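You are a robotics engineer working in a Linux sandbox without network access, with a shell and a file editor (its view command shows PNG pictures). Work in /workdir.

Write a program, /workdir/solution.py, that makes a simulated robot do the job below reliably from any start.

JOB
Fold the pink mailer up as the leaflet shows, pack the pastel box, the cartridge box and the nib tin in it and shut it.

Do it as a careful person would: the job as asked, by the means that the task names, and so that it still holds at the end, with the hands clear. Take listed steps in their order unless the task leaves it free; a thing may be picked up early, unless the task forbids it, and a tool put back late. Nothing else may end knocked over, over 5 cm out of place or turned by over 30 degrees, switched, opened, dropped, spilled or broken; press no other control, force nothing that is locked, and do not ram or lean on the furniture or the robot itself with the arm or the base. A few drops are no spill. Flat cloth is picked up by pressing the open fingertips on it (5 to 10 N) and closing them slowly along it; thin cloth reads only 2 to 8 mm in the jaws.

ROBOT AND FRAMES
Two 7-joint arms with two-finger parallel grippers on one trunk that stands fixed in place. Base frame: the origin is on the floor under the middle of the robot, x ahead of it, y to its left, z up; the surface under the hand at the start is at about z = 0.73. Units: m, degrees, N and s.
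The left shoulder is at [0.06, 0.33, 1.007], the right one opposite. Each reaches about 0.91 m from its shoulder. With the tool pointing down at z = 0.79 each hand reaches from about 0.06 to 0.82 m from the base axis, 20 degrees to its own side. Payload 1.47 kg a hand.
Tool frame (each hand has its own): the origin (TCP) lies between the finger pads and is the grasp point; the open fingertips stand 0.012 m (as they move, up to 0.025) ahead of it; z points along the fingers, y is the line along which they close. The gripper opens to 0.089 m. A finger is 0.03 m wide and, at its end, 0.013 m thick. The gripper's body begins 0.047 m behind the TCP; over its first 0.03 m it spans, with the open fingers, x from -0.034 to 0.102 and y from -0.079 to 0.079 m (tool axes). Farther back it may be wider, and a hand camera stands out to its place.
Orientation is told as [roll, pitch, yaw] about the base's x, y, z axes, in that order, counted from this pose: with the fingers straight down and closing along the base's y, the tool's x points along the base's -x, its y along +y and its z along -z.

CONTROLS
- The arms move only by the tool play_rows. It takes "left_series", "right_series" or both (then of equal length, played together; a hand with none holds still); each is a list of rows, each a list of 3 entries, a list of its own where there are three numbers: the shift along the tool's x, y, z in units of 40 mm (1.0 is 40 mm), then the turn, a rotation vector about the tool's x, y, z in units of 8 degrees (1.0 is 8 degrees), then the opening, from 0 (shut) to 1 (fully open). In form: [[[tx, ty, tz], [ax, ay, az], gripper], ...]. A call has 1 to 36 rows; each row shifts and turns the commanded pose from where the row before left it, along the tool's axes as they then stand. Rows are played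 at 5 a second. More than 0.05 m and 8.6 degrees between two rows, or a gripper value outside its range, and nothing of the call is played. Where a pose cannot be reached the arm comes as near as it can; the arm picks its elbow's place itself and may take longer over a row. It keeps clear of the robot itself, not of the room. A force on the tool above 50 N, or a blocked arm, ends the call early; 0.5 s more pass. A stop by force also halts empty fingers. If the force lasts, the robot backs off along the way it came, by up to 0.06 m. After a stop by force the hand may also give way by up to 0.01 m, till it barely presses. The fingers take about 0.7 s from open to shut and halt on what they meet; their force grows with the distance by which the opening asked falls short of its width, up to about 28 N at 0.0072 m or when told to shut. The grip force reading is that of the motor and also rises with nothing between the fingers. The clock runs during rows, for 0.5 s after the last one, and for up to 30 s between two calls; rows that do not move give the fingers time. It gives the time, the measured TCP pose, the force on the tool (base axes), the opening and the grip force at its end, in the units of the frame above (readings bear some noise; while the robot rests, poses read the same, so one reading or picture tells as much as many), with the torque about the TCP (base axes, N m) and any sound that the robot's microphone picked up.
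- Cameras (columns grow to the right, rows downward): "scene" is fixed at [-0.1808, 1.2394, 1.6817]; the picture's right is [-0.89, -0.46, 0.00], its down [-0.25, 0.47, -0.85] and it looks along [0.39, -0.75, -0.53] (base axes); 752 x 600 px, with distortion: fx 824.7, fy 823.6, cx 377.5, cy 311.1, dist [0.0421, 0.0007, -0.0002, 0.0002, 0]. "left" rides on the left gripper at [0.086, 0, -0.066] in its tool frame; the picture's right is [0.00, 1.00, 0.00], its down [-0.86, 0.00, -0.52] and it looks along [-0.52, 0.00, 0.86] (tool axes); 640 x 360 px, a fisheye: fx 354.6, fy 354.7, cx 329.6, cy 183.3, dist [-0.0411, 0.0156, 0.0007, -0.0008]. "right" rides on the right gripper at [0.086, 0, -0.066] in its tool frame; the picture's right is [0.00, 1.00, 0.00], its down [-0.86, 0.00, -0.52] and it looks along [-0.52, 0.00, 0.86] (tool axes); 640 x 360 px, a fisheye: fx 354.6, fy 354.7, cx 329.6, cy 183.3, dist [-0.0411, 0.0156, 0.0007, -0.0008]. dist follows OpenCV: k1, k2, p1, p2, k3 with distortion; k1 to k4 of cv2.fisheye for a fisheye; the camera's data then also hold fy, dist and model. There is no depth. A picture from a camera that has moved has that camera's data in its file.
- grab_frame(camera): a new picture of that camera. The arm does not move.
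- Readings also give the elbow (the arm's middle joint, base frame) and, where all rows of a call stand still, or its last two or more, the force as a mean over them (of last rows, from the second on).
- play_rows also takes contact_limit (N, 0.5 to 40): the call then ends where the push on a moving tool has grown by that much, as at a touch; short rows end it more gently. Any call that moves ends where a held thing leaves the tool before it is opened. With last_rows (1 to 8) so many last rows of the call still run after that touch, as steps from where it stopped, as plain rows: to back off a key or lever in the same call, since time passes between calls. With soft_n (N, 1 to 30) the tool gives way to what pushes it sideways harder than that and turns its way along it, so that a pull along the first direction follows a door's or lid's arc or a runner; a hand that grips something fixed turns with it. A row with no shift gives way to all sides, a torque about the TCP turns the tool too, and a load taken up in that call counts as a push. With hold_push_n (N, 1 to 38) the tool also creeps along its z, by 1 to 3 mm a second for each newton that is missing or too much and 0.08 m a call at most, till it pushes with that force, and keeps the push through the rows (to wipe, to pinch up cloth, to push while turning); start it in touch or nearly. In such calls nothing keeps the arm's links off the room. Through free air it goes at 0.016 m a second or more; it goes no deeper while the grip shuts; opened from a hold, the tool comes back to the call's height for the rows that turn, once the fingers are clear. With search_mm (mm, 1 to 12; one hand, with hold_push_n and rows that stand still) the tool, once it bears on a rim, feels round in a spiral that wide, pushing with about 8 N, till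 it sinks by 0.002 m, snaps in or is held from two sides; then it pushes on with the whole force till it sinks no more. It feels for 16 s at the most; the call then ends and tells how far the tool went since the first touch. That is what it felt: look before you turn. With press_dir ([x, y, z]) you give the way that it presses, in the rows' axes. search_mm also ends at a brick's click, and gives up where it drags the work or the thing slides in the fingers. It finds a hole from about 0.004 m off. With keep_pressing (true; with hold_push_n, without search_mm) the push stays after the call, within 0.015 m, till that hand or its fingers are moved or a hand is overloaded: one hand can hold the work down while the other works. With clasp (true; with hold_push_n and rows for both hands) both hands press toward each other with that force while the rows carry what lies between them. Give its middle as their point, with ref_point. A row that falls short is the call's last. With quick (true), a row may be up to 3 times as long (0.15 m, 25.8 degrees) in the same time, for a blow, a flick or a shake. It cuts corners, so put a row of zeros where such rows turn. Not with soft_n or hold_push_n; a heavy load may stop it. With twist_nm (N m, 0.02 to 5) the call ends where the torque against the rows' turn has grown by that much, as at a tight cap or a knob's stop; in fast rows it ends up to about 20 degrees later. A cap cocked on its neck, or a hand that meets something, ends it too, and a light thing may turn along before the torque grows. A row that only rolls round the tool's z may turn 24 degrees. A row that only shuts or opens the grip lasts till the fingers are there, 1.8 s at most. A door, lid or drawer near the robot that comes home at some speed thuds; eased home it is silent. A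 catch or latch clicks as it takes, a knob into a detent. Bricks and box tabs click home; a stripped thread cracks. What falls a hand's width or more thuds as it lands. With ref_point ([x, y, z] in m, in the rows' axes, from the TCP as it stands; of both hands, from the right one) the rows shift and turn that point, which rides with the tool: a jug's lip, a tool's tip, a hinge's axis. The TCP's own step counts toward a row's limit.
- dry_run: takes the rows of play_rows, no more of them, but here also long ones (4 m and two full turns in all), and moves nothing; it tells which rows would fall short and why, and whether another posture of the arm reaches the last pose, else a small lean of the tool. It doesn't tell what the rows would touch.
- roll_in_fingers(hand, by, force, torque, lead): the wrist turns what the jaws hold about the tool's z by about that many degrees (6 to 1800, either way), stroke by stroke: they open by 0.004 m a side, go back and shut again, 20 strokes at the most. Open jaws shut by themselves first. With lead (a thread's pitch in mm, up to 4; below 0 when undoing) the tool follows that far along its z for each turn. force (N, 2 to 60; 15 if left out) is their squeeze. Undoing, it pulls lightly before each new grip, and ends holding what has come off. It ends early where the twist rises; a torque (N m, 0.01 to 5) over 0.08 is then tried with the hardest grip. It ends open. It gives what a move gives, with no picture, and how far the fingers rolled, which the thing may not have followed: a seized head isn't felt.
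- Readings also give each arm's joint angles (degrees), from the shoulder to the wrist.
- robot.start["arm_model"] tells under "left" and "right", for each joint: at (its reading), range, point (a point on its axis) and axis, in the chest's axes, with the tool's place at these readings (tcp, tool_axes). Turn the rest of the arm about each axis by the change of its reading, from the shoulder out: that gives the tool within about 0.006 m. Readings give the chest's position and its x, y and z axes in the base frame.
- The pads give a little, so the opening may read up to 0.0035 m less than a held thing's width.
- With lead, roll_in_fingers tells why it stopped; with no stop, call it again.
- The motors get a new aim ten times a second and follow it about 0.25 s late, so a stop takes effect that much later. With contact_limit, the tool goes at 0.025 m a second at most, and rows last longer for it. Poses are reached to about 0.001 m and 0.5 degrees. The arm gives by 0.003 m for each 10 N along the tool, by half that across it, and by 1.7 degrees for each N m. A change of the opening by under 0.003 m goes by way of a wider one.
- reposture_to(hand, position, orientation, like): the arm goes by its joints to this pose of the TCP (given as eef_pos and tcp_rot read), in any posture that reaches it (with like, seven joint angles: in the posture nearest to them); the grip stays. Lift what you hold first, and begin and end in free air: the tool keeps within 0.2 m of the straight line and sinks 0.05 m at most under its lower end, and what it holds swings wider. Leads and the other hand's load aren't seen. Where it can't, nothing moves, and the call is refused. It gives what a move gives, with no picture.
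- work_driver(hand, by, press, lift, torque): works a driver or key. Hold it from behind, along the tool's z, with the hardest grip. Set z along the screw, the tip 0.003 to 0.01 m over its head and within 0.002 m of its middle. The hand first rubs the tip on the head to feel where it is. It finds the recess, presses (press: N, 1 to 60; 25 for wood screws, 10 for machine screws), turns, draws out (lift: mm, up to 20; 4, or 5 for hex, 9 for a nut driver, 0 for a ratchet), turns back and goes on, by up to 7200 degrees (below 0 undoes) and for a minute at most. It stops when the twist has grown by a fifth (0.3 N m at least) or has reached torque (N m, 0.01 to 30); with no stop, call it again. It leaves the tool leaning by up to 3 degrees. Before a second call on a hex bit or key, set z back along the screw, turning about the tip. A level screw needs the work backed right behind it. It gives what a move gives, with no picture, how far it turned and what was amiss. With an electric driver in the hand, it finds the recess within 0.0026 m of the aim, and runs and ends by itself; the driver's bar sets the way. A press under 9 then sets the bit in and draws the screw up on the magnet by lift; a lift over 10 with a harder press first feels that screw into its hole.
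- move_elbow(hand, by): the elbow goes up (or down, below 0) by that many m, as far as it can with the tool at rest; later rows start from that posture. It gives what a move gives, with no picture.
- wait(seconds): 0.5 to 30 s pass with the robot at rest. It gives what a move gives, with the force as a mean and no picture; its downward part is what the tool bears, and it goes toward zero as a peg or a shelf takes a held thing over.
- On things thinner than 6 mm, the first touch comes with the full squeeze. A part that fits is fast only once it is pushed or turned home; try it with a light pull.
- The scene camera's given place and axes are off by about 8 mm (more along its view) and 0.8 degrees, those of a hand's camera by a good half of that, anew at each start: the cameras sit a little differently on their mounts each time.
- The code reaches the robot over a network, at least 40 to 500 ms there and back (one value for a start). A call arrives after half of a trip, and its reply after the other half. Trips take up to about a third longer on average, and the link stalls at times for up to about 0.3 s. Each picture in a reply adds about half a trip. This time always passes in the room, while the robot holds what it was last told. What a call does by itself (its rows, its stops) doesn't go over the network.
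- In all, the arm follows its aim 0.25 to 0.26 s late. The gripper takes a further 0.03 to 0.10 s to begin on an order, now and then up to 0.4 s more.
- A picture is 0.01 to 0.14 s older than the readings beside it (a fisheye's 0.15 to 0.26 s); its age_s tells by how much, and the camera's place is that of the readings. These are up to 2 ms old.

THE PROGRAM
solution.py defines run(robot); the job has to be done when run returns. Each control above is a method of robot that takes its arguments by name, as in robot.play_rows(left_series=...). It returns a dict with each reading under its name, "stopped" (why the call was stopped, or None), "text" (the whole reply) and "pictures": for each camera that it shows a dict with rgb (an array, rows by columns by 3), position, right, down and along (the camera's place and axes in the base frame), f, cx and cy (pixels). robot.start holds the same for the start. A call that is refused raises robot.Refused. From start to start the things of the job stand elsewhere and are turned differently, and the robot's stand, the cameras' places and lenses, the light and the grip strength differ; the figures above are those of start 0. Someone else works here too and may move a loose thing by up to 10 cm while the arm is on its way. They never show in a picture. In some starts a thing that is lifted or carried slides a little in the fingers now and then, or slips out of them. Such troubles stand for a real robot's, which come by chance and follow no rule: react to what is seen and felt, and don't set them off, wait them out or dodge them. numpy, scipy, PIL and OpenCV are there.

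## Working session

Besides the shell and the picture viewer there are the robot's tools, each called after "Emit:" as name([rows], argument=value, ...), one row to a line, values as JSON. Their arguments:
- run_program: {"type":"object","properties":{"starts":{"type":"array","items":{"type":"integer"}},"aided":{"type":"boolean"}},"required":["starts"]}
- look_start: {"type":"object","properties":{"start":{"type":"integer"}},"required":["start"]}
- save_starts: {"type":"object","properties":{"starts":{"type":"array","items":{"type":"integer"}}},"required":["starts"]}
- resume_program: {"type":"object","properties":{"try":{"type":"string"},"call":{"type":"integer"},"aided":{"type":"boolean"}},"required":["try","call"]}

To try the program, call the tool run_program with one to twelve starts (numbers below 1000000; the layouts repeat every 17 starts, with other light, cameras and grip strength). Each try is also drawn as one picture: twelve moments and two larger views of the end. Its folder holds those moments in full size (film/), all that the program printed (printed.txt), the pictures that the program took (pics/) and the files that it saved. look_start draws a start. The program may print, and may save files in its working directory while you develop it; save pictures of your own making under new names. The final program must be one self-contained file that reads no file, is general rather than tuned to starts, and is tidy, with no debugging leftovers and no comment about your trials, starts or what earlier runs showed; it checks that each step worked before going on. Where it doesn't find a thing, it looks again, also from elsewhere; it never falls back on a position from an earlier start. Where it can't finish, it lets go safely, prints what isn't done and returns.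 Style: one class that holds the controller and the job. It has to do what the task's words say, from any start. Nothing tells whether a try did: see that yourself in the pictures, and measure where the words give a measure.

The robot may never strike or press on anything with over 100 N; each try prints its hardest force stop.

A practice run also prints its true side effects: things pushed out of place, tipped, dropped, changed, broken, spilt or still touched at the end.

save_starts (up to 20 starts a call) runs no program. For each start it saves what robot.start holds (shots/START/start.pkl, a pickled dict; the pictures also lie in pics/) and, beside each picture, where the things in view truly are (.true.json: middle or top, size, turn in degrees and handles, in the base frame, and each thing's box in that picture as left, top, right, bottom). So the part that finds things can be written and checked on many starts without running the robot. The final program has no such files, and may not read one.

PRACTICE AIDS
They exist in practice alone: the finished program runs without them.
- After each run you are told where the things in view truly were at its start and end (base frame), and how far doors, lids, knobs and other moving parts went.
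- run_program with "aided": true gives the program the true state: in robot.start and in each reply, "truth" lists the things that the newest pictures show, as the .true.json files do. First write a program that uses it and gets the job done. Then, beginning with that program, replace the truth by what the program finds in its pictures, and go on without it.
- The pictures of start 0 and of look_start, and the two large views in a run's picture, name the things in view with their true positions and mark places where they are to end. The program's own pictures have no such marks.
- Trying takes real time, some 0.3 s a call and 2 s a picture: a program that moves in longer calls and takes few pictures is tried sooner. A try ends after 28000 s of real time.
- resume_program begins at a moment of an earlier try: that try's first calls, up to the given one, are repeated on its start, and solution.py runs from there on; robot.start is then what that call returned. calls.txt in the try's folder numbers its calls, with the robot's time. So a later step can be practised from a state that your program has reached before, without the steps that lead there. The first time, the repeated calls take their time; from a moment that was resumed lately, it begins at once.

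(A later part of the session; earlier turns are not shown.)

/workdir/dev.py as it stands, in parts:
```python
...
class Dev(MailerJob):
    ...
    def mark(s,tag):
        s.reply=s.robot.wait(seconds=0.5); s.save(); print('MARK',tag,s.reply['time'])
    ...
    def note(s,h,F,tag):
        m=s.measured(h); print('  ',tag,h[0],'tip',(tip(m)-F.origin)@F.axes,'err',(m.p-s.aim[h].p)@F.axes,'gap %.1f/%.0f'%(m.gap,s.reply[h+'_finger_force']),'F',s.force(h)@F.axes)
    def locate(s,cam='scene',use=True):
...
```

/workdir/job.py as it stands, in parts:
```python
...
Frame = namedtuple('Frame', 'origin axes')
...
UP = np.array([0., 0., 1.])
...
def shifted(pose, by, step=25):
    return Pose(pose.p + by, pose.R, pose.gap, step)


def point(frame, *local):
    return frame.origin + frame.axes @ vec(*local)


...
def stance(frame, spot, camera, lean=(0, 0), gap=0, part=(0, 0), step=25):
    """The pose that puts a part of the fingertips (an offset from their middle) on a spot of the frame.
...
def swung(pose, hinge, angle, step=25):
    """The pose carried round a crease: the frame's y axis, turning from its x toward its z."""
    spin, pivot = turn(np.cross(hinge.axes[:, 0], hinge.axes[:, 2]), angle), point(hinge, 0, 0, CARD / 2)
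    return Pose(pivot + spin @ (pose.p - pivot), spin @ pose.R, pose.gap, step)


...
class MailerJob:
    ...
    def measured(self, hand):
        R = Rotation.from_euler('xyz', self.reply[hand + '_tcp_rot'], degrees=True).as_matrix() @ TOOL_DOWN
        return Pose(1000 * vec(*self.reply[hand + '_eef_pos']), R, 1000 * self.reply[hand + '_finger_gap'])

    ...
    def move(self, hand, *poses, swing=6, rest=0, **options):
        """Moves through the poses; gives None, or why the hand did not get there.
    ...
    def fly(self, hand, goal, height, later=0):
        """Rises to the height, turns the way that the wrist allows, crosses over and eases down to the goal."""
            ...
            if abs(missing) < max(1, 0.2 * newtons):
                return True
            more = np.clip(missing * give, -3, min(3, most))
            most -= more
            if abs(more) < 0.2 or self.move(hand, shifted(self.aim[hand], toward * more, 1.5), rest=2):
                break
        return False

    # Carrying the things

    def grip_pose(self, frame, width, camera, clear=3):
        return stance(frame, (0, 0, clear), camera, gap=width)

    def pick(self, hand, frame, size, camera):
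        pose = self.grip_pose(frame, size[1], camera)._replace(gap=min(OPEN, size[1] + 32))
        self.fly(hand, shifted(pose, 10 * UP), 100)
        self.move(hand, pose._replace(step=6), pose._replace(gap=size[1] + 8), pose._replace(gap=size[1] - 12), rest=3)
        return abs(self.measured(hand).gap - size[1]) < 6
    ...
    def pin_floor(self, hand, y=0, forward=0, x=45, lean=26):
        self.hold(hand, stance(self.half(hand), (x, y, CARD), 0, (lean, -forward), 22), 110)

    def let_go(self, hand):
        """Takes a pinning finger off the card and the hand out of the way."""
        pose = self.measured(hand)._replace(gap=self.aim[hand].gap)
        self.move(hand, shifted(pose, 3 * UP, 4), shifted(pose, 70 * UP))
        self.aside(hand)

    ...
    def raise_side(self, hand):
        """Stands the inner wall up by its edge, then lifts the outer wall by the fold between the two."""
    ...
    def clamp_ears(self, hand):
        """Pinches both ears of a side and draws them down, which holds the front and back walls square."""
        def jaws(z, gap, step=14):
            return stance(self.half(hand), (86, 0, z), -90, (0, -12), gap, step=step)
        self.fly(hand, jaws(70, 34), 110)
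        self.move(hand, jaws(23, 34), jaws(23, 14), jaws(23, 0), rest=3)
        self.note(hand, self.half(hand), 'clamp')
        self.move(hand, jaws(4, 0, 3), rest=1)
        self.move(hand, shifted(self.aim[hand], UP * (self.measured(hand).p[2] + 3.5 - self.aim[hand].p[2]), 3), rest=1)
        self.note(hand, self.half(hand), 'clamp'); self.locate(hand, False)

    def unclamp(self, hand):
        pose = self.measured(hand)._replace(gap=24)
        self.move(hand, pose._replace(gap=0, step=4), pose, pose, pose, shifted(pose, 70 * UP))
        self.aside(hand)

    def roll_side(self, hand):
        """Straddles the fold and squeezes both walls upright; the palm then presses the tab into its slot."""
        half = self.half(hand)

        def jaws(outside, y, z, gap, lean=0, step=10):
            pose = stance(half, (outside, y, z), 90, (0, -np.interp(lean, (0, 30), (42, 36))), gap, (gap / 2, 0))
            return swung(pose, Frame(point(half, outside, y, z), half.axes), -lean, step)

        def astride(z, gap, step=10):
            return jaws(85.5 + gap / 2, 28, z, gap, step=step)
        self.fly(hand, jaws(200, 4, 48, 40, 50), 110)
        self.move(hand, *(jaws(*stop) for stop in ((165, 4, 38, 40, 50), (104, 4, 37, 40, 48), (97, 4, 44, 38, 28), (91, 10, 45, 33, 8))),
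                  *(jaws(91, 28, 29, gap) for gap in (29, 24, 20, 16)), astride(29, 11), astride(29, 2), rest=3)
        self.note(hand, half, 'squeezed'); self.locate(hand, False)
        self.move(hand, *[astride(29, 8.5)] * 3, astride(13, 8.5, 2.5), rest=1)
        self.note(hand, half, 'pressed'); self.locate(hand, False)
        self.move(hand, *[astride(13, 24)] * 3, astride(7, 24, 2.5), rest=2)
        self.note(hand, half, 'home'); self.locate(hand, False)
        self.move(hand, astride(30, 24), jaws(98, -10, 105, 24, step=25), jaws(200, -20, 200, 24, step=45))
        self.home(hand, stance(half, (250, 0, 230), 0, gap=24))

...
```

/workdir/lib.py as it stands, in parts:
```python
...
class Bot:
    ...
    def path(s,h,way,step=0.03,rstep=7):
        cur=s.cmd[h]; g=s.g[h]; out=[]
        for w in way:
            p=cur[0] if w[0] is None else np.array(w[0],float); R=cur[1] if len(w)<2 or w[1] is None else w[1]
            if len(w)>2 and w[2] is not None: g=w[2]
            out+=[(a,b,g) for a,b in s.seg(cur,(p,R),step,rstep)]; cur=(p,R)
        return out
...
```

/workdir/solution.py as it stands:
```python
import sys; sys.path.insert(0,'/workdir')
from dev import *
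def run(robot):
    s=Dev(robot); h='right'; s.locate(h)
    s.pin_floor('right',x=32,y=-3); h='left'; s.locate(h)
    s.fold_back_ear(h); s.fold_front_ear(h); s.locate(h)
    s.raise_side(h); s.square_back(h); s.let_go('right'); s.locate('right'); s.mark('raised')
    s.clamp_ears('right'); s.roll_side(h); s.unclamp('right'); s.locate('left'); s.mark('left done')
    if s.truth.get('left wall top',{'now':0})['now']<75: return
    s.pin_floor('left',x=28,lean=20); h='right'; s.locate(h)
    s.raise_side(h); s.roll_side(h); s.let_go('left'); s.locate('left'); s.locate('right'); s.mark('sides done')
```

View /workdir/v/b.png

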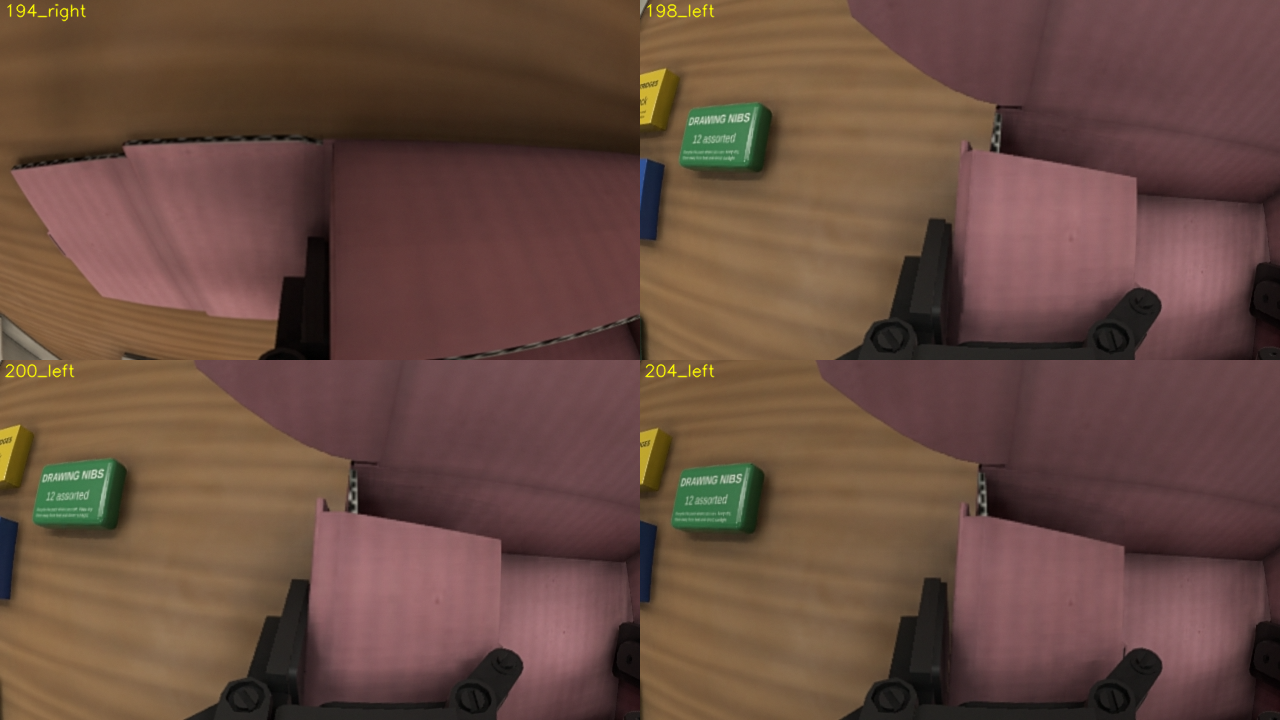

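```bash
cd /workdir; for r in 069 070 072; do echo == $r; cat runs/${r}_start0/solution.py | head -60; cat runs/${r}_start0/printed.txt | cut -c1-170 | tail -32; done; grep -n "q=" runs/070_start0/log.txt | cut -c1-150 | tail -30
```

```text
== 069
import sys; sys.path.insert(0,'/workdir')
from dev import *
def run(robot):
    s=Dev(robot); h='right'; half=s.half(h)
    def jaws(x,y,z,gap,lean=0,slant=30,step=10):
        pose=stance(half,(x,y,z),90,(0,-slant),gap)
        return pose._replace(step=step)
    for x,z,g in ((85.5,30,11),(85.5,27,2),(85.5,27,8.5),(85.5,19,8.5),(85.5,14,8.5),(85.5,10,8.5),(85.5,7,8.5)):
        s.move(h,jaws(x,31,z,g,0,42,2.5),rest=3); s.note(h,half,'down %d %d'%(z,g)); s.locate(h,False)
        if s.force(h)[2]>32: break
    s.move(h,jaws(85,31,22,8.5,0,42,4),*[jaws(85,31,24,27,0,42)]*4,jaws(85,0,100,27,0,42,20)); s.locate(h)
    s.robot.wait(seconds=8); s.locate(h)
restored 0.3
   down 30 11 r tip [84.1 28.1 31.3] err [-1.3 -2.8  1.4] gap 11.7/3 F [ 0.6 -4.9  3.3]
   at [390.  -23.4] -89.3 tilt 0 t=317 bw=81 fw=82 lbe=-9 lfe=-8 rbe=90 rfe=90 riw=124 row=91 rwt=55
   down 27 2 r tip [85.1 30.8 29.2] err [-0.4 -0.5  2.5] gap 9.2/22 F [ 2.2 -1.   7.3]
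   at [390.  -23.4] -89.3 tilt 0 t=320 bw=81 fw=82 lbe=-9 lfe=-8 rbe=90 rfe=90 riw=120 row=90 rwt=59
   down 27 8 r tip [84.9 31.4 26.8] err [-0.4  0.5 -0. ] gap 10.6/9 F [-2.1 -0.4  0.1]
   at [390.  -23.4] -89.3 tilt 0 t=322 bw=81 fw=82 lbe=-9 lfe=-8 rbe=90 rfe=90 riw=122 row=90 rwt=57
   down 19 8 r tip [84.8 31.9 23.9] err [-0.7  0.8  4.9] gap 9.6/4 F [ 3.  -0.7  9.9]
   at [390.  -23.4] -89.3 tilt 0 t=325 bw=81 fw=82 lbe=-9 lfe=-8 rbe=90 rfe=90 riw=119 row=90 rwt=59
   down 14 8 r tip [85.  31.4 21.8] err [-0.5  0.5  8. ] gap 9.6/5 F [ 3.2  0.4 16.4]
   at [390.2 -23.4] -89.1 tilt 0 t=327 bw=81 fw=82 lbe=-9 lfe=-8 rbe=89 rfe=89 riw=106 row=90 rwt=73
  ! right 329.4 stopped in row 4 (right hand): the held thing left the tool; the commanded pose is now the measured one
   down 10 8 r tip [84.6 31.9 20.7] err [-0.9  1.  10.9] gap 10.2/5 F [ 6.6 -1.6 24.4]
   at [390.8 -23.4] -89.1 tilt 0 t=333 bw=81 fw=82 lbe=-9 lfe=-8 rbe=91 rfe=90 riw=99 row=90 rwt=80
  ! right 335.1 stopped in row 4 (right hand): the held thing left the tool; the commanded pose is now the measured one
  ! right 339.1 stopped in row 7 (right hand): the held thing left the tool; the commanded pose is now the measured one
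  ! right 342.9 stopped in row 6 (right hand): the held thing left the tool; the commanded pose is now the measured one
  ! right 346.8 stopped in row 6 (right hand): the held thing left the tool; the commanded pose is now the measured one
  ! right 350.6 stopped in row 6 (right hand): the held thing left the tool; the commanded pose is now the measured one
  ! right 354.2 stopped in row 6 (right hand): the held thing left the tool; the commanded pose is now the measured one
  ! right 357.9 stopped in row 6 (right hand): the held thing left the tool; the commanded pose is now the measured one
  ! right 361.5 stopped in row 5 (right hand): the held thing left the tool; the commanded pose is now the measured one
  ! right 365.0 stopped in row 6 (right hand): the held thing left the tool; the commanded pose is now the measured one
  ! right 369.1 stopped in row 6 (right hand): the held thing left the tool; the commanded pose is now the measured one
   down 7 8 r tip [84.  32.7 18.9] err [-1.6  2.1 12.3] gap 9.7/4 F [ 5.1  3.3 31.7]
   at [393.8 -22.2] -90.2 tilt 0 t=373 bw=83 fw=83 lbe=-9 lfe=-8 rbe=90 rfe=90 riw=91 row=90 rwt=89
   at [393.8 -22.6] -90.3 tilt 0 t=377 bw=83 fw=83 lbe=-9 lfe=-8 rfe=89 riw=92 row=89 rwt=88
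   at [393.8 -23.6] -90.3 tilt 0 t=377 bw=83 fw=83 lbe=-9 lfe=-8 rfe=89 riw=92 row=89 rwt=88
== 070
import sys; sys.path.insert(0,'/workdir')
from dev import *
def run(robot):
    s=Dev(robot); s.aside('right'); s.let_go('left'); s.locate()
    s.pin_floor('right',x=32); h='left'
    s.fold_back_ear(h); s.locate(h); s.fold_front_ear(h); s.locate(h); s.square_back(h); s.locate(h); s.mark('ears')
    s.raise_side(h); s.locate(h); s.roll_side(h); s.locate(h); s.let_go('right'); s.locate(); s.mark('left done')
    s.pin_floor('left',x=28); h='right'; s.locate(h)
    s.raise_side(h); s.locate(h); s.roll_side(h); s.locate(h); s.let_go('left'); s.locate(); s.mark('sides done')
   at [390.2 -25. ] -91.0 tilt 0 t=326 bw=82 fw=82 lbe=80 lfe=90 liw=73 low=5 lwt=12 rbe=85 rfe=91
   bitten l tip [77.9 -0.6  0.9] err [ 4.6 -0.6  0.3] gap 0.0/22 F [ 9.5 -0.   1.9]
   up l tip [23.5 -1.5 44.8] err [ 1.4 -1.5 -0.1] gap 0.0/22 F [ 1.  -0.2  0.1]
   at [390.2 -25.2] -91.0 tilt 0 t=332 bw=79 fw=82 lbe=87 lfe=90 liw=38 llw=25 low=83 lwt=4 rbe=85 rfe=91
   at [390.1 -25.3] -90.9 tilt 0 t=335 bw=79 fw=82 lbe=80 lfe=90 liw=38 rbe=85 rfe=91
   squeezed l tip [84.8 25.8 29.5] err [-0.7 -3.3  2.9] gap 9.4/13 F [ 0.5 -7.6  8.6]
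   at [391.4 -24.8] -91.8 tilt 0 t=346 bw=78 fw=82 lbe=90 lfe=90 liw=121 llw=25 low=90 lwt=58 rbe=85 rfe=91
   pressed l tip [84.8 28.8 22.2] err [-0.6  0.   9.5] gap 10.0/4 F [-2.8 -4.9 22. ]
   at [391.6 -24.8] -91.8 tilt 0 t=350 bw=78 fw=82 lbe=90 lfe=90 liw=119 llw=25 low=90 lwt=59 rbe=85 rfe=91
   home l tip [85.  28.5 20.2] err [-0.3 -0.  13.7] gap 23.7/0 F [-0.8 -4.1 31.6]
   at [391.8 -24.8] -91.7 tilt 0 t=354 bw=79 fw=82 lbe=89 lfe=90 liw=101 llw=25 low=89 lwt=70 rbe=85 rfe=91
   at [392. -25.] -92.2 tilt 0 t=364 bw=82 fw=82 lbe=80 lfe=89 rbe=85 rfe=91
   at [392.  -25.1] -92.2 tilt 0 t=370 liw=69 llw=22 lwt=37 rbe=85 rfe=91 (bw~82)
MARK left done 371.6
   at [392.  -24.6] -91.9 tilt 0 t=381 bw=82 fw=82 lfe=89 liw=80 llw=22 low=45 lwt=40 rbe=85 rfe=91
   preload r tip [  0.5   1.9 -23.2] err [3.9 2.2 1.5] gap 0.0/22 F [9.6 1.7 2.8]
   stood r tip [77.9  2.3  1. ] err [3.8 2.4 0.3] gap 0.0/22 F [7.9 1.9 2.1]
   at [391.2 -24. ] -92.2 tilt 0 t=399 bw=82 fw=82 lfe=89 liw=79 low=45 lwt=40 rbe=85 rfe=91 riw=75 row=4 rwt=11
   bitten r tip [77.7  2.2  1. ] err [4.5 2.3 0.3] gap 0.0/22 F [10.3  1.3  1.6]
   up r tip [22.1  1.5 46.1] err [-0.1  1.5  1.2] gap 0.0/22 F [0.8 1.  0.3]
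   at [391.2 -24. ] -92.2 tilt 0 t=405 bw=81 fw=82 lfe=89 liw=79 low=46 lwt=40 rbe=88 rfe=91 riw=40 row=84 rwt=2
   at [391.1 -24. ] -92.3 tilt 0 t=408 bw=81 fw=82 lfe=89 liw=79 llw=22 low=46 lwt=40 rbe=86 rfe=91 riw=40
   squeezed r tip [84.8 27.  30. ] err [-0.6 -2.3  3.2] gap 9.0/12 F [ 0.1 -6.6  9.2]
   at [391.4 -24. ] -92.2 tilt 0 t=420 bw=81 fw=81 lbe=80 lfe=89 liw=79 low=46 rbe=90 rfe=90 riw=121 row=90 rwt=59
   pressed r tip [85.7 28.8 21.4] err [ 0.1 -0.2  8.5] gap 9.5/5 F [ 4.1 -4.9 21.5]
   at [391.4 -24.8] -92.2 tilt 0 t=424 bw=81 fw=81 lbe=80 lfe=89 liw=79 low=46 rbe=90 rfe=89 riw=104 row=90 rwt=76
  ! right 428.3 heard: click
   home r tip [82.9 28.2 18.5] err [-2.2 -0.3 12. ] gap 24.0/0 F [ 6.6 -2.4 30. ]
   at [391.4 -24.8] -92.2 tilt 0 t=428 bw=82 fw=82 lbe=80 lfe=89 liw=79 low=46 rbe=91 rfe=90 riw=96 row=90 rwt=83
   at [391.7 -24.7] -92.1 tilt 0 t=435 bw=82 fw=82 lbe=80 lfe=89 liw=79 llw=22 low=46 lwt=40 riw=98 rwt=81
   at [392.  -24.5] -92.0 tilt 0 t=441 lbe=80 lfe=89 liw=69 llw=22 low=46 lwt=37 (bw~83)
MARK sides done 442.6
== 072
import sys; sys.path.insert(0,'/workdir')
from dev import *
def run(robot):
    s=Dev(robot); h='left'; s.locate(h)
    s.raise_side(h); s.let_go('right'); s.locate('right'); s.mark('raised')
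    s.clamp_ears('right'); s.roll_side(h); s.unclamp('right'); s.locate('right'); s.mark('left done')
    s.pin_floor('left',x=28); h='right'; s.locate(h)
    s.raise_side(h); s.roll_side(h); s.let_go('left'); s.locate('left'); s.locate('right'); s.mark('sides done')
  ! left 376.0 stopped in row 10 (left hand): the force on the tool passed its limit at 53 N (the readings are from after the stop); the commanded pose is now the measure
   pressed l tip [86.4 29.7 35.5] err [0. 0. 0.] gap 29.8/14 F [ 4.7 -1.2  8.9]
   at [393.2 -24.2] -91.0 tilt 0 t=376 fw=92 lbe=89 lfe=90 liw=20 llw=97 low=88 lwt=77 rbe=91 rfe=91 (bw~90)
  ! left 378.2 stopped in row 4 (left hand): the force on the tool passed its limit at 59 N (the readings are from after the stop); the commanded pose is now the measured
   home l tip [87.  30.5 35.3] err [0. 0. 0.] gap 29.8/14 F [ 2.3 -0.7  9.6]
   at [394. -24.] -91.2 tilt 0 t=378 fw=92 lbe=89 lfe=90 liw=20 llw=97 low=88 lwt=77 rbe=90 rfe=90 (bw~90)
  ! left 380.4 stopped in row 4 (left hand): the held thing left the tool; the commanded pose is now the measured one
   at [398.  -26.4] -91.9 tilt 0 t=397 llw=94 rbe=86 rfe=90 (bw~90)
MARK left done 398.5
  ! left 402.6 stopped in row 15 (left hand): the held thing left the tool; the commanded pose is now the measured one
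   at [440.  -24.4] -95.1 tilt 0 t=410 bw=56 fw=56 lbe=86 lfe=86 liw=81 llw=108 low=85 lwt=59 l=74 rbe=85 rfe=90 tf=-5
   preload r tip [ -1.   -0.3 -23.2] err [ 3.1 -0.1  0.4] gap 0.0/21 F [7.9 2.5 2.5]
   stood r tip [75.8 -0.1  1.6] err [ 1.8 -0.2 -0.2] gap 0.0/22 F [ 2.6 -0.1  1.1]
   at [439.7 -22. ] -94.9 tilt 0 t=428 fw=55 lfe=86 liw=86 llw=107 low=85 lwt=54 rbe=85 rfe=90 riw=74 row=4 rwt=12 (bw~89)
   bitten r tip [75.3  0.5  1.7] err [ 4.2  0.5 -0.1] gap 0.0/22 F [8.9 0.1 1.2]
   up r tip [25.8  1.5 45.3] err [3.9 1.3 0.4] gap 0.0/23 F [12.   2.3  0.8]
   at [441.2   1.6] -91.7 tilt 3 t=434 bw=57 fw=51 lfe=85 liw=73 low=84 lwt=48 rbe=85 rfe=90 riw=31 rlw=11 row=56
  ! right 446.1 stopped in row 22 (right hand): the force on the tool passed its limit at 56 N (the readings are from after the stop); the commanded pose is now the measu
   squeezed r tip [52.1  7.3 62.1] err [0. 0. 0.] gap 34.4/0 F [-0.8 -2.4  0.4]
   at [441.7   1. ] -91.0 tilt 0 t=446 fw=52 lfe=78 liw=62 low=73 lwt=48 rbe=89 rfe=92 riw=99 row=90 rwt=10 (bw~82)
  ! right 448.3 stopped in row 5 (right hand): the force on the tool passed its limit at 57 N (the readings are from after the stop); the commanded pose is now the measur
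   pressed r tip [58.4 14.9 61.2] err [0. 0. 0.] gap 21.8/28 F [-1.7 -1.2  3. ]
   at [444.7  -0.6] -90.3 tilt 0 t=448 fw=52 lfe=76 liw=62 low=71 lwt=48 rbe=88 rfe=88 riw=124 row=87 rwt=-4 (bw~82)
  ! right 450.8 stopped in row 6 (right hand): the force on the tool passed its limit at 58 N (the readings are from after the stop); the commanded pose is now the measur
   home r tip [55.7 21.2 47.2] err [0. 0. 0.] gap 34.3/5 F [-3.1 -0.3  1.1]
   at [445.  -6.] -91.2 tilt 0 t=451 fw=53 lfe=75 liw=63 low=68 lwt=48 rbe=89 rfe=88 riw=120 row=89 rwt=12 (bw~83)
  ! right 453.1 stopped in row 5 (right hand): the held thing left the tool; the commanded pose is now the measured one
  ! right 455.6 stopped in row 3 (right hand): the held thing left the tool; the commanded pose is now the measured one
  ! right 458.2 stopped in row 3 (right hand): the held thing left the tool; the commanded pose is now the measured one
   at [437.2 -14.8] -100.1 tilt 0 t=471 lbe=79 lfe=74 liw=64 llw=86 low=61 lwt=50 riw=69 (bw~83)
   at [437.2 -14.8] -100.1 tilt 0 t=471 lbe=79 lfe=74 liw=64 llw=86 low=61 lwt=50 riw=69 rwt=10 (bw~95)
MARK sides done 473.7
25:l t=339.5 aim=[389.4 176.9 807.2] err=[ 0.1  0.3 -0.1] F=[ 0.1  0.5 -0.7] gap=40.0 q=[35, -5, -26, 165, 123, 42, -95] el=[  92.3  335.4 1304.6] | [
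26:l t=346.5 aim=[404.   60.  775.3] err=[-3.3 -0.6  2.9] F=[-7.6  0.6  8.6] gap=9.4 q=[116, 46, -57, 130, 157, -7, -85] el=[  -2.7  105.  1189.2] | [
27:l t=350.4 aim=[403.8  60.  761.5] err=[ 0.  -0.6  9.5] F=[-4.9 -2.7 22. ] gap=10.0 q=[116, 47, -55, 131, 150, -6, -76] el=[  -1.7  102.2 1185.3] | 
28:l t=354.4 aim=[403.7  60.  755.6] err=[-0.  -0.3 13.7] F=[-4.1 -0.7 31.6] gap=23.7 q=[114, 46, -54, 131, 149, -6, -76] el=[   2.8  102.5 1189.7] | 
29:l t=358.2 aim=[356.4 163.3 948.6] err=[-1.5  3.   0.1] F=[-0.2 -0.2  0.2] gap=23.7 q=[176, 32, -131, 145, 168, -26, -124] el=[ -63.2  281.5 1271.8]
30:l t=363.7 aim=[394.2 224.7 985.1] err=[-0.4  0.3  0.1] F=[0.6 0.2 1.2] gap=23.7 q=[18, -24, -1, 137, 0, 66, 107] el=[  -5.2  350.8 1297. ] | [384.3
31:r t=366.7 aim=[384.3 -66.7 830.6] err=[-1.  -2.6 -2.3] F=[ 0.3  0.1 -0.8] gap=0.0 q=[9, -2, 25, 148, 54, 27, 77] el=[  94.1 -300.5 1302.4] | [394.1
32:r t=369.6 aim=[ 382.8 -264.9  924.4] err=[ 1.9 -1.1  1.1] F=[-0.1 -0.3  0.1] gap=0.0 q=[-1, -25, 11, 148, 6, 57, 99] el=[ -14.9 -320.6 1296.6] | [3
33:l t=375.4 aim=[388.5  13.8 774.6] err=[ 0.9  0.9 -0.5] F=[ 0.4 -0.4  0.6] gap=0.2 q=[22, 15, 20, 140, 58, 18, 73] el=[ 168.1  267.6 1278.6] | [ 384
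34:l t=378.1 aim=[387.4  14.9 749.6] err=[ 3.  -0.4 11.1] F=[-3.7  3.2 26.8] gap=0.2 q=[21, 18, 21, 139, 61, 16, 69] el=[ 179.7  263.9 1272.4] | [ 384
35:l t=379.6 aim=[386.5  15.7 749.2] err=[ 3.8 -1.2 11.5] F=[-2.4  3.6 25. ] gap=0.2 q=[21, 18, 21, 139, 62, 16, 69] el=[ 179.7  263.9 1272.4] | [ 384
36:l t=380.8 aim=[385.9  16.6 748.2] err=[ 4.3 -2.  12.5] F=[-0.2  0.6 23.2] gap=0.2 q=[21, 18, 21, 139, 63, 15, 68] el=[ 179.7  263.9 1272.4] | [ 384
37:r t=384.2 aim=[ 379.3 -252.8  773.1] err=[ 0.7 -0.9  0.7] F=[ 0.   0.4 -0.4] gap=0.0 q=[-2, -2, 16, 158, 1, 24, 105] el=[  99.9 -318.1 1298.6] | [3
38:r t=386.9 aim=[ 379.  -252.9  752.1] err=[ 1.4 -0.   2.3] F=[-3.1  2.1  5.7] gap=0.0 q=[-2, 3, 15, 158, -2, 20, 107] el=[ 124.1 -320.1 1298.8] | [3
39:r t=389.1 aim=[ 379.4 -241.9  752.1] err=[ 2.3 -3.6  2.2] F=[ 1.5 -9.5  4.8] gap=0.0 q=[-1, 3, 15, 157, -3, 20, 110] el=[ 126.  -319.4 1294.2] | [3
40:r t=390.6 aim=[ 379.4 -242.1  752.5] err=[ 2.2 -3.3  1.8] F=[ 1.6 -9.3  4.6] gap=0.0 q=[-1, 3, 15, 157, -3, 20, 110] el=[ 126.  -319.4 1294.2] | [3
41:r t=392.1 aim=[ 379.4 -242.2  752.9] err=[ 2.2 -3.1  1.4] F=[ 1.8 -7.2  2. ] gap=0.0 q=[-1, 3, 15, 157, -3, 20, 110] el=[ 125.4 -317.7 1297.5] | [3
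42:r t=393.6 aim=[ 379.4 -241.2  752.8] err=[ 2.1 -4.   1.5] F=[ 1.4 -9.6  2.8] gap=0.0 q=[-1, 3, 15, 157, -3, 20, 110] el=[ 126.1 -318.5 1298.7] | [3
43:r t=399.0 aim=[ 381.6 -186.3  755.1] err=[ 2.2 -3.9  0.3] F=[ 1.6 -8.   2.1] gap=0.0 q=[4, 6, 19, 153, -6, 22, 120] el=[ 138.5 -307.6 1293.6] | [39
44:r t=401.0 aim=[ 381.6 -185.4  755.1] err=[ 2.1 -4.6  0.3] F=[  1.  -10.3   1.6] gap=0.0 q=[4, 6, 19, 153, -6, 22, 120] el=[ 138.5 -307.6 1293.6] | 
45:r t=404.9 aim=[ 383.3 -134.5  799.3] err=[1.5 0.  1.2] F=[ 1.  -0.8  0.3] gap=0.0 q=[7, 1, 24, 147, -1, 32, 124] el=[ 113.9 -305.7 1299.8] | [390. 
46:r t=407.7 aim=[ 369.3 -254.   864.4] err=[-0.2 -0.4 -0.5] F=[-1.1  0.1  0. ] gap=0.0 q=[1, -21, 13, 156, 6, 45, 101] el=[   3.6 -320.6 1297.8] | [3
47:r t=413.0 aim=[ 379.  -225.7  807.2] err=[1.8 0.3 0.3] F=[ 0.2 -0.7  0. ] gap=39.9 q=[67, -78, -124, 163, -122, 13, 71] el=[ -15.  -612.2 1040.2] |
48:r t=420.0 aim=[ 400.3 -109.9  775.3] err=[-2.3  0.7  3.2] F=[-6.6  0.2  9.2] gap=9.0 q=[130, -80, -96, 159, -131, 94, 114] el=[ 288.1 -515.  1057.1
49:r t=424.3 aim=[ 400.  -109.9  761.5] err=[-0.2 -0.1  8.5] F=[-5.1 -3.9 21.5] gap=9.5 q=[131, -79, -98, 158, -131, 94, 114] el=[ 289.1 -513.4 1055.8
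50:r t=428.3 aim=[ 399.9 -109.9  755.6] err=[-0.2  2.2 12. ] F=[-2.6 -6.5 30. ] gap=24.0 q=[130, -79, -98, 158, -131, 92, 113] el=[ 287.3 -518.5 1053.
51:r t=432.0 aim=[ 346.9 -210.4  948.6] err=[ 1.1 -2.5  1. ] F=[-0.3  0.7 -0.9] gap=24.0 q=[104, -98, -46, 172, -91, 107, 88] el=[ 170.  -608.6 1000.9
52:r t=434.9 aim=[ 381.1 -273.8  985.1] err=[0.9 0.3 0.1] F=[-0.7 -0.2 -0.3] gap=24.0 q=[10, -29, 0, 141, 0, 68, 102] el=[ -34.6 -344.1 1289.5] | [390
53:l t=437.9 aim=[390.2  15.  830.9] err=[-0.1  1.5 -1.4] F=[-0.3 -0.5  0. ] gap=0.2 q=[22, 5, 17, 142, 50, 25, 83] el=[ 124.   286.5 1294.8] | [ 381.
54:l t=440.8 aim=[400.7 215.1 924.4] err=[-0.7  1.5 -2.3] F=[-0.4  0.9  0.1] gap=0.2 q=[18, -18, 1, 143, 0, 55, 106] el=[  19.6  343.8 1302.1] | [ 381
```

```bash
cd /workdir; cat > solution.py <<'E'
import sys; sys.path.insert(0,'/workdir')
from dev import *
def run(robot):
    s=Dev(robot); hand='left'
    s.clamp_ears('right')
    half=s.half(hand)
    def jaws(outside, y, z, gap, lean=0, step=10):
        pose = stance(half, (outside, y, z), 90, (0, -np.interp(lean, (0, 30), (42, 36))), gap, (gap / 2, 0))
        return swung(pose, Frame(point(half, outside, y, z), half.axes), -lean, step)
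    s.fly(hand, jaws(200, 4, 48, 40, 50), 110); s.locate(hand,False)
    for stop in ((165, 4, 38, 40, 50),(135,4,37.5,40,49), (104, 4, 37, 40, 48), (97, 4, 44, 38, 28), (91, 10, 45, 33, 8),(91,28,29,29)):
        s.move(hand,jaws(*stop)); s.note(hand,half,str(stop)); s.locate(hand,False)
E
```

```text
(no output)
```

Emit:
resume_program(try="076_start0", call=149, aided=true)

```text
start 0: the program ran to its end; ended at 381 s after 19 calls; force stops 0; side effects: post box right front ear is still touched; post box right back ear is still touched; post box left side is still touched; post box left roll is still touched; post box left inner is still touched; picture: runs/077_start0/film.png
truly, at the start (base frame, m): pink mailer middle [0.336, -0.126, 0.731], turned -103.0 degrees; pastel box middle [0.499, 0.161, 0.739], turned -111.0 degrees; pink mailer inside top [0.34, -0.126, 0.733], turned -103.0 degrees; cartridge box middle [0.599, 0.105, 0.738], turned -114.0 degrees; nib tin middle [0.302, 0.188, 0.738], turned -58.0 degrees; pink mailer tuck flap middle [0.553, -0.175, 0.731], turned to -0.0 degrees (shut 90.0, open 0.0); pink mailer lid middle [0.484, -0.159, 0.731], turned to -0.0 degrees (shut 90.0, open 0.0); pink mailer right lid wing middle [0.463, -0.254, 0.731], turned to 0.0 degrees (shut 90.0, open 0.0); pink mailer left lid wing middle [0.506, -0.065, 0.731], turned to 0.0 degrees (shut 90.0, open 0.0); pink mailer back wall middle [0.411, -0.143, 0.731], turned to -0.0 degrees (shut 90.0, open 0.0); mailer leaflet middle [0.752, -0.064, 0.863], turned -92.0 degrees; pink mailer right back ear middle [0.386, -0.246, 0.731], turned to 0.0 degrees (shut 90.0, open 0.0); pink mailer left back ear middle [0.433, -0.039, 0.731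], turned to 0.0 degrees (shut 90.0, open 0.0); teal art marker cap middle [0.42, 0.289, 0.74], turned 82.0 degrees; yellow art marker cap middle [0.328, 0.286, 0.74], turned 102.0 degrees; pink mailer right outer wall middle [0.31, -0.239, 0.731], turned to -0.0 degrees (shut 90.0, open 0.0)
truly, at the end (base frame, m): pink mailer middle [0.491, -0.031, 0.731], turned -92.0 degrees; pastel box middle [0.521, 0.301, 0.739], turned -90.0 degrees; cartridge box middle [0.59, 0.299, 0.738], turned -90.0 degrees; nib tin middle [0.56, 0.201, 0.738], turned -90.0 degrees; pink mailer left wall top middle [0.494, 0.054, 0.788], turned to 56.0 degrees (shut 90.0, open 0.0); pink mailer right front ear middle [0.461, -0.113, 0.757], turned to 94.0 degrees (shut 90.0, open 0.0); pink mailer left inner wall middle [0.493, 0.025, 0.783], turned to 48.9 degrees (shut 90.0, open 0.0); pink mailer left outer wall middle [0.494, 0.057, 0.759], turned to 91.0 degrees (shut 90.0, open 0.0); pink mailer left front ear middle [0.466, 0.049, 0.757], turned to 106.8 degrees (shut 90.0, open 0.0); pink mailer right back ear middle [0.524, -0.115, 0.762], turned to 95.3 degrees (shut 90.0, open 0.0); pink mailer left back ear middle [0.529, 0.051, 0.762], turned to 95.2 degrees (shut 90.0, open 0.0); pink mailer right outer wall middle [0.487, -0.147, 0.732], turned to 0.6 degrees (shut 90.0, open 0.0); pink mailer right wall top middle [0.487, -0.177, 0.732], turned to 0.2 degrees (shut 90.0, open 0.0); pink mailer left lid wing middle [0.567, 0.064, 0.831], turned to 10.3 degrees (shut 90.0, open 0.0); pink mailer front wall middle [0.443, -0.029, 0.759], turned to 91.9 degrees (shut 90.0, open 0.0); pink mailer right inner wall middle [0.486, -0.207, 0.733], turned to 0.1 degrees (shut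 90.0, open 0.0)
truly, parts that move: pink mailer tuck flap turns from 90 (shut) to 0 (open) degrees: -0 at the start, -0 to 13 on the way, 1.4 at the end; pink mailer lid turns from 90 (shut) to 0 (open) degrees: -0 at the start, -0 to 9.7 on the way, 1.1 at the end; pink mailer right lid wing turns from 90 (shut) to 0 (open) degrees: 0 at the start, -11.3 to 0.3 on the way, -1.2 at the end; pink mailer left lid wing turns from 90 (shut) to 0 (open) degrees: 0 at the start, 0 to 10.3 on the way, 10.3 at the end; pink mailer back wall turns from 90 (shut) to 0 (open) degrees: -0 at the start, -0 to 93 on the way, 93 at the end; pink mailer right back ear turns from 90 (shut) to 0 (open) degrees: 0 at the start, 0 to 95.3 on the way, 95.3 at the end; pink mailer left back ear turns from 90 (shut) to 0 (open) degrees: 0 at the start, -9 to 143.8 on the way, 95.2 at the end; pink mailer right outer wall turns from 90 (shut) to 0 (open) degrees: -0 at the start, -0 to 0.7 on the way, 0.6 at the end
restored 1.0
   clamp r tip [86.3 -3.  18.7] err [ 0.3 -2.7 -4. ] gap 3.1/25 F [-0.2 -0.3  0.3]
   clamp r tip [85.4 -1.8  8.1] err [-0.6 -1.9 -3.3] gap 3.1/25 F [-0.3  0.6  2.3]
   at [487.  -24.8] -88.1 tilt 0 t=362 bw=93 fw=91 lfe=94 rbe=90 rfe=90
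   at [487. -25.] -88.0 tilt 0 t=367 bw=93 fw=91 liw=41 low=38 rbe=90 rfe=90
   (165, 4, 38, 40, 50) l tip [152.4   3.3  53.8] err [ 1.1 -0.7  0.1] gap 39.8/0 F [1.1 0.2 1. ]
   at [487.  -25.1] -88.0 tilt 0 t=369 fw=91 lfe=94 liw=43 low=50 lwt=2 rbe=90 rfe=90 (bw~93)
   (135, 4, 37.5, 40, 49) l tip [123.9   4.5  55.2] err [2.7 0.5 1.9] gap 42.6/0 F [5.7 1.7 3.3]
   at [487. -31.] -87.6 tilt 0 t=371 lbe=88 lfe=94 liw=38 low=53 rbe=91 rfe=91 (bw~93)
   (104, 4, 37, 40, 48) l tip [87.5  2.8 53.5] err [-2.1 -1.   0.8] gap 43.1/2 F [ 2.7 -1.3  3.7]
   at [489.7 -29. ] -91.0 tilt 0 t=374 fw=92 lbe=91 lfe=94 liw=39 low=91 lwt=2 rbe=95 rfe=93
   (97, 4, 44, 38, 28) l tip [82.7  2.9 52.3] err [ 2.9 -0.9 -0.9] gap 40.7/0 F [6.1 0.2 0.2]
   at [487.7 -30.2] -89.7 tilt 0 t=376 fw=92 lbe=93 lfe=110 liw=39 llw=10 low=91 lwt=8 rbe=93 rfe=93 (bw~77)
   (91, 10, 45, 33, 8) l tip [78.3  9.9 48.6] err [3.7 0.  1.2] gap 35.3/0 F [8.5 0.7 5.7]
   at [487.7 -30. ] -89.8 tilt 0 t=378 fw=92 lbe=94 lfe=114 liw=56 llw=10 low=91 lwt=16 rbe=93 rfe=93 (bw~77)
   (91, 28, 29, 29) l tip [74.7 25.6 38.2] err [-1.7 -2.   9.1] gap 34.9/2 F [ 3.6 -9.1 21.4]
   at [491.  -30.7] -92.0 tilt 0 t=380 fw=92 lbe=93 lfe=110 liw=52 llw=10 low=91 lwt=44 rbe=95 rfe=94 (bw~77)
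```

```bash
cd /workdir; python - <<'E'
s=open('job.py').read()
s=s.replace('''        self.move(hand, shifted(self.aim[hand], UP * (self.measured(hand).p[2] + 3.5 - self.aim[hand].p[2]), 3), rest=1)
''','''        self.settle(hand, shifted(self.measured(hand), 4.5 * UP))
''')
s=s.replace('''    # Carrying the things
''','''    def settle(self, hand, pose, within=0.8):
        """Creeps till the hand truly stands at the pose, whatever load and friction hold it off."""
        for _ in range(6):
            miss = pose.p - self.measured(hand).p
            if abs(miss).max() < within or self.move(hand, shifted(self.aim[hand], 0.8 * miss, 3), rest=1):
                break

    # Carrying the things
''')
a=s.index("    def roll_side"); b=s.index("        self.note(hand, half, 'squeezed')")
s=s[:a]+'''    def roll_side(self, hand):
        """Straddles the fold and squeezes both walls upright; the palm then presses the tab into its slot."""
        half = self.half(hand)

        def jaws(x, y, z, gap, lean=0, step=10):
            pose = stance(half, (x, y, z), 90, (0, -np.interp(lean, (0, 20), (42, 36))), gap, (-gap / 2, 0))
            return swung(pose, Frame(point(half, x, y, z), half.axes), -lean, step)

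        def astride(z, gap, step=10):
            return jaws(85.5 - gap / 2, 28, z, gap, step=step)
        self.fly(hand, jaws(180, 4, 76, 54, 32), 110)
        for stop in ((140, 4, 76, 54, 32), (112, 4, 84, 54, 32), (68, 4, 86, 54, 32), (53, 4, 72, 50, 22),
                                                   (50, 6, 56, 45, 10), (54, 14, 42, 38)):
            self.move(hand,jaws(*stop)); self.note(hand,half,str(stop)); self.locate(hand,False)
        self.move(hand,
                  *(jaws(91 - gap, 28, 29, gap) for gap in (29, 24, 20, 16)), astride(29, 11), astride(29, 2), rest=3)
'''+s[b:]
s=s.replace("astride(30, 24), jaws(98, -10, 105, 24, step=25), jaws(200, -20, 200, 24, step=45))","astride(30, 24), jaws(74, -10, 105, 24, step=25), jaws(180, -20, 200, 24, step=45))")
open('job.py','w').write(s)
E
cat > solution.py <<'E'
import sys; sys.path.insert(0,'/workdir')
from dev import *
def run(robot):
    s=Dev(robot); h='left'
    s.clamp_ears('right'); s.roll_side(h); s.unclamp('right'); s.locate('left'); s.mark('left done')
    if s.truth.get('left wall top',{'now':0})['now']<75: return
    s.pin_floor('left',x=28,lean=20); h='right'; s.locate(h)
    s.raise_side(h); s.roll_side(h); s.let_go('left'); s.locate('left'); s.locate('right'); s.mark('sides done')
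E
```

```text
(no output)
```

Emit:
resume_program(try="076_start0", call=149, aided=true)

```text
start 0: the program ran to its end; ended at 411 s after 32 calls; force stops 0; side effects: none; picture: runs/078_start0/film.png
truly, at the start (base frame, m): pink mailer middle [0.336, -0.126, 0.731], turned -103.0 degrees; pastel box middle [0.499, 0.161, 0.739], turned -111.0 degrees; pink mailer inside top [0.34, -0.126, 0.733], turned -103.0 degrees; cartridge box middle [0.599, 0.105, 0.738], turned -114.0 degrees; nib tin middle [0.302, 0.188, 0.738], turned -58.0 degrees; pink mailer tuck flap middle [0.553, -0.175, 0.731], turned to -0.0 degrees (shut 90.0, open 0.0); pink mailer lid middle [0.484, -0.159, 0.731], turned to -0.0 degrees (shut 90.0, open 0.0); pink mailer right lid wing middle [0.463, -0.254, 0.731], turned to 0.0 degrees (shut 90.0, open 0.0); pink mailer left lid wing middle [0.506, -0.065, 0.731], turned to 0.0 degrees (shut 90.0, open 0.0); pink mailer back wall middle [0.411, -0.143, 0.731], turned to -0.0 degrees (shut 90.0, open 0.0); mailer leaflet middle [0.752, -0.064, 0.863], turned -92.0 degrees; pink mailer right back ear middle [0.386, -0.246, 0.731], turned to 0.0 degrees (shut 90.0, open 0.0); pink mailer left back ear middle [0.433, -0.039, 0.731], turned to 0.0 degrees (shut 90.0, open 0.0); teal art marker cap middle [0.42, 0.289, 0.74], turned 82.0 degrees; yellow art marker cap middle [0.328, 0.286, 0.74], turned 102.0 degrees; pink mailer right outer wall middle [0.31, -0.239, 0.731], turned to -0.0 degrees (shut 90.0, open 0.0)
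truly, at the end (base frame, m): pink mailer middle [0.485, -0.022, 0.731], turned -88.0 degrees; pastel box middle [0.521, 0.301, 0.739], turned -90.0 degrees; pink mailer inside top [0.489, -0.022, 0.733], turned -88.0 degrees; cartridge box middle [0.59, 0.299, 0.738], turned -90.0 degrees; nib tin middle [0.56, 0.201, 0.738], turned -90.0 degrees; pink mailer right lid wing middle [0.582, -0.116, 0.824], turned to -1.2 degrees (shut 90.0, open 0.0); pink mailer right inner wall middle [0.491, -0.199, 0.732], turned to 0.1 degrees (shut 90.0, open 0.0); pink mailer right wall top middle [0.49, -0.169, 0.732], turned to 0.2 degrees (shut 90.0, open 0.0); pink mailer right back ear middle [0.529, -0.109, 0.764], turned to 80.5 degrees (shut 90.0, open 0.0); pink mailer right front ear middle [0.457, -0.108, 0.76], turned to 89.4 degrees (shut 90.0, open 0.0); pink mailer right outer wall middle [0.489, -0.138, 0.732], turned to 0.1 degrees (shut 90.0, open 0.0); pink mailer left lid wing middle [0.571, 0.077, 0.826], turned to 11.9 degrees (shut 90.0, open 0.0); pink mailer left wall top middle [0.48, 0.101, 0.778], turned to 32.5 degrees (shut 90.0, open 0.0); pink mailer left inner wall middle [0.481, 0.077, 0.793], turned to 69.9 degrees (shut 90.0, open 0.0); teal art marker cap middle [0.42, 0.289, 0.74], turned 82.0 degrees; album spacer middle [0.414, -0.445, 0.747], turned -90.0 degrees
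truly, parts that move: pink mailer tuck flap turns from 90 (shut) to 0 (open) degrees: -0 at the start, -0 to 1.4 on the way, 1.3 at the end; pink mailer lid turns from 90 (shut) to 0 (open) degrees: -0 at the start, -0.1 to 1.3 on the way, -0.1 at the end; pink mailer right lid wing turns from 90 (shut) to 0 (open) degrees: 0 at the start, -1.2 to 0 on the way, -1.2 at the end; pink mailer left lid wing turns from 90 (shut) to 0 (open) degrees: 0 at the start, 0 to 11.9 on the way, 11.9 at the end; pink mailer back wall turns from 90 (shut) to 0 (open) degrees: -0 at the start, -0 to 93 on the way, 64.6 at the end; pink mailer right back ear turns from 90 (shut) to 0 (open) degrees: 0 at the start, 0 to 91.3 on the way, 80.5 at the end; pink mailer left back ear turns from 90 (shut) to 0 (open) degrees: 0 at the start, 0 to 91 on the way, 77 at the end; pink mailer right outer wall turns from 90 (shut) to 0 (open) degrees: -0 at the start, -0 to 0.9 on the way, 0.1 at the end
restored 1.0
   clamp r tip [86.3 -3.  18.7] err [ 0.3 -2.7 -4. ] gap 3.1/25 F [-0.2 -0.3  0.3]
   clamp r tip [83.6 -1.  11.7] err [-0.6 -2.3 -2.6] gap 3.1/24 F [-0.  -0.1 -0.2]
   at [487.9 -23. ] -88.0 tilt 1 t=365 bw=93 fw=91 lfe=94 rbe=90 rfe=90
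   (140, 4, 76, 54, 32) l tip [162.8   4.   61.1] err [ 0.4 -0.1 -0.8] gap 54.2/0 F [2.7 0.8 0. ]
   at [487.7 -25.1] -87.9 tilt 1 t=372 fw=91 liw=41 low=50 rbe=90 rfe=90 (bw~92)
   (112, 4, 84, 54, 32) l tip [139.4   4.4  68.9] err [ 5.   0.4 -1.1] gap 54.7/0 F [9.7 1.  1.7]
   at [487.  -29.7] -87.3 tilt 1 t=374 fw=91 lfe=94 liw=35 low=54 rbe=91 rfe=92 (bw~93)
   (68, 4, 86, 54, 32) l tip [90.7  3.2 70.9] err [ 0.3 -0.7 -1.2] gap 55.8/1 F [1.9 0.9 1.1]
   at [493.5 -28.1] -93.7 tilt 0 t=376 fw=83 lbe=89 lfe=93 liw=54 low=90 lwt=5 rbe=82 rfe=96
   (53, 4, 72, 50, 22) l tip [75.5  4.  63.9] err [-0.1  0.1  1.1] gap 50.4/0 F [ 0.3 -0.4  0.8]
   at [495.2 -29.8] -95.0 tilt 0 t=378 fw=83 lbe=91 lfe=95 liw=77 low=91 lwt=11 rbe=82 rfe=97
   (50, 6, 56, 45, 10) l tip [71.4  6.  53. ] err [-0.5  0.   0.7] gap 45.6/0 F [-0.5  0.4  2.1]
   at [495.9 -29.8] -95.2 tilt 0 t=380 fw=83 lbe=90 lfe=94 liw=105 low=90 lwt=11 rbe=82 rfe=98
   (54, 14, 42, 38) l tip [70.8 14.3 42.3] err [-2.1  0.3  0.2] gap 38.7/1 F [-1.5 -1.   0.5]
   at [498.4 -31. ] -96.9 tilt 0 t=382 bw=62 fw=83 lbe=88 lfe=90 liw=127 low=88 lwt=10 rbe=83 rfe=99
   squeezed l tip [80.9 24.5 28.2] err [-4.  -3.8 -0.3] gap 16.0/22 F [-3.9 -7.5  3.8]
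   at [502.7 -28.9] -97.2 tilt 1 t=385 fw=83 lbe=90 lfe=90 liw=123 low=90 lwt=55 rbe=81 rfe=97
   pressed l tip [79.7 26.8 22.2] err [-5.2 -1.5  9.2] gap 15.2/17 F [-3.6 -9.1 21.4]
   at [501.7 -29.5] -97.3 tilt 0 t=390 fw=83 lbe=90 lfe=90 liw=119 low=90 lwt=60 rbe=81 rfe=98
   home l tip [80.8 27.2 14.3] err [-3.8 -0.5  7.5] gap 24.4/1 F [-0.5 -6.  19.1]
   at [499.2 -31. ] -97.1 tilt 0 t=394 bw=63 fw=83 lbe=90 lfe=90 liw=120 low=90 lwt=56 rbe=81 rfe=98
   at [485.  -22.4] -88.1 tilt 0 t=409 liw=70 llw=12 lwt=32 rbe=80 rfe=89 (bw~64)
MARK left done 410.9
```

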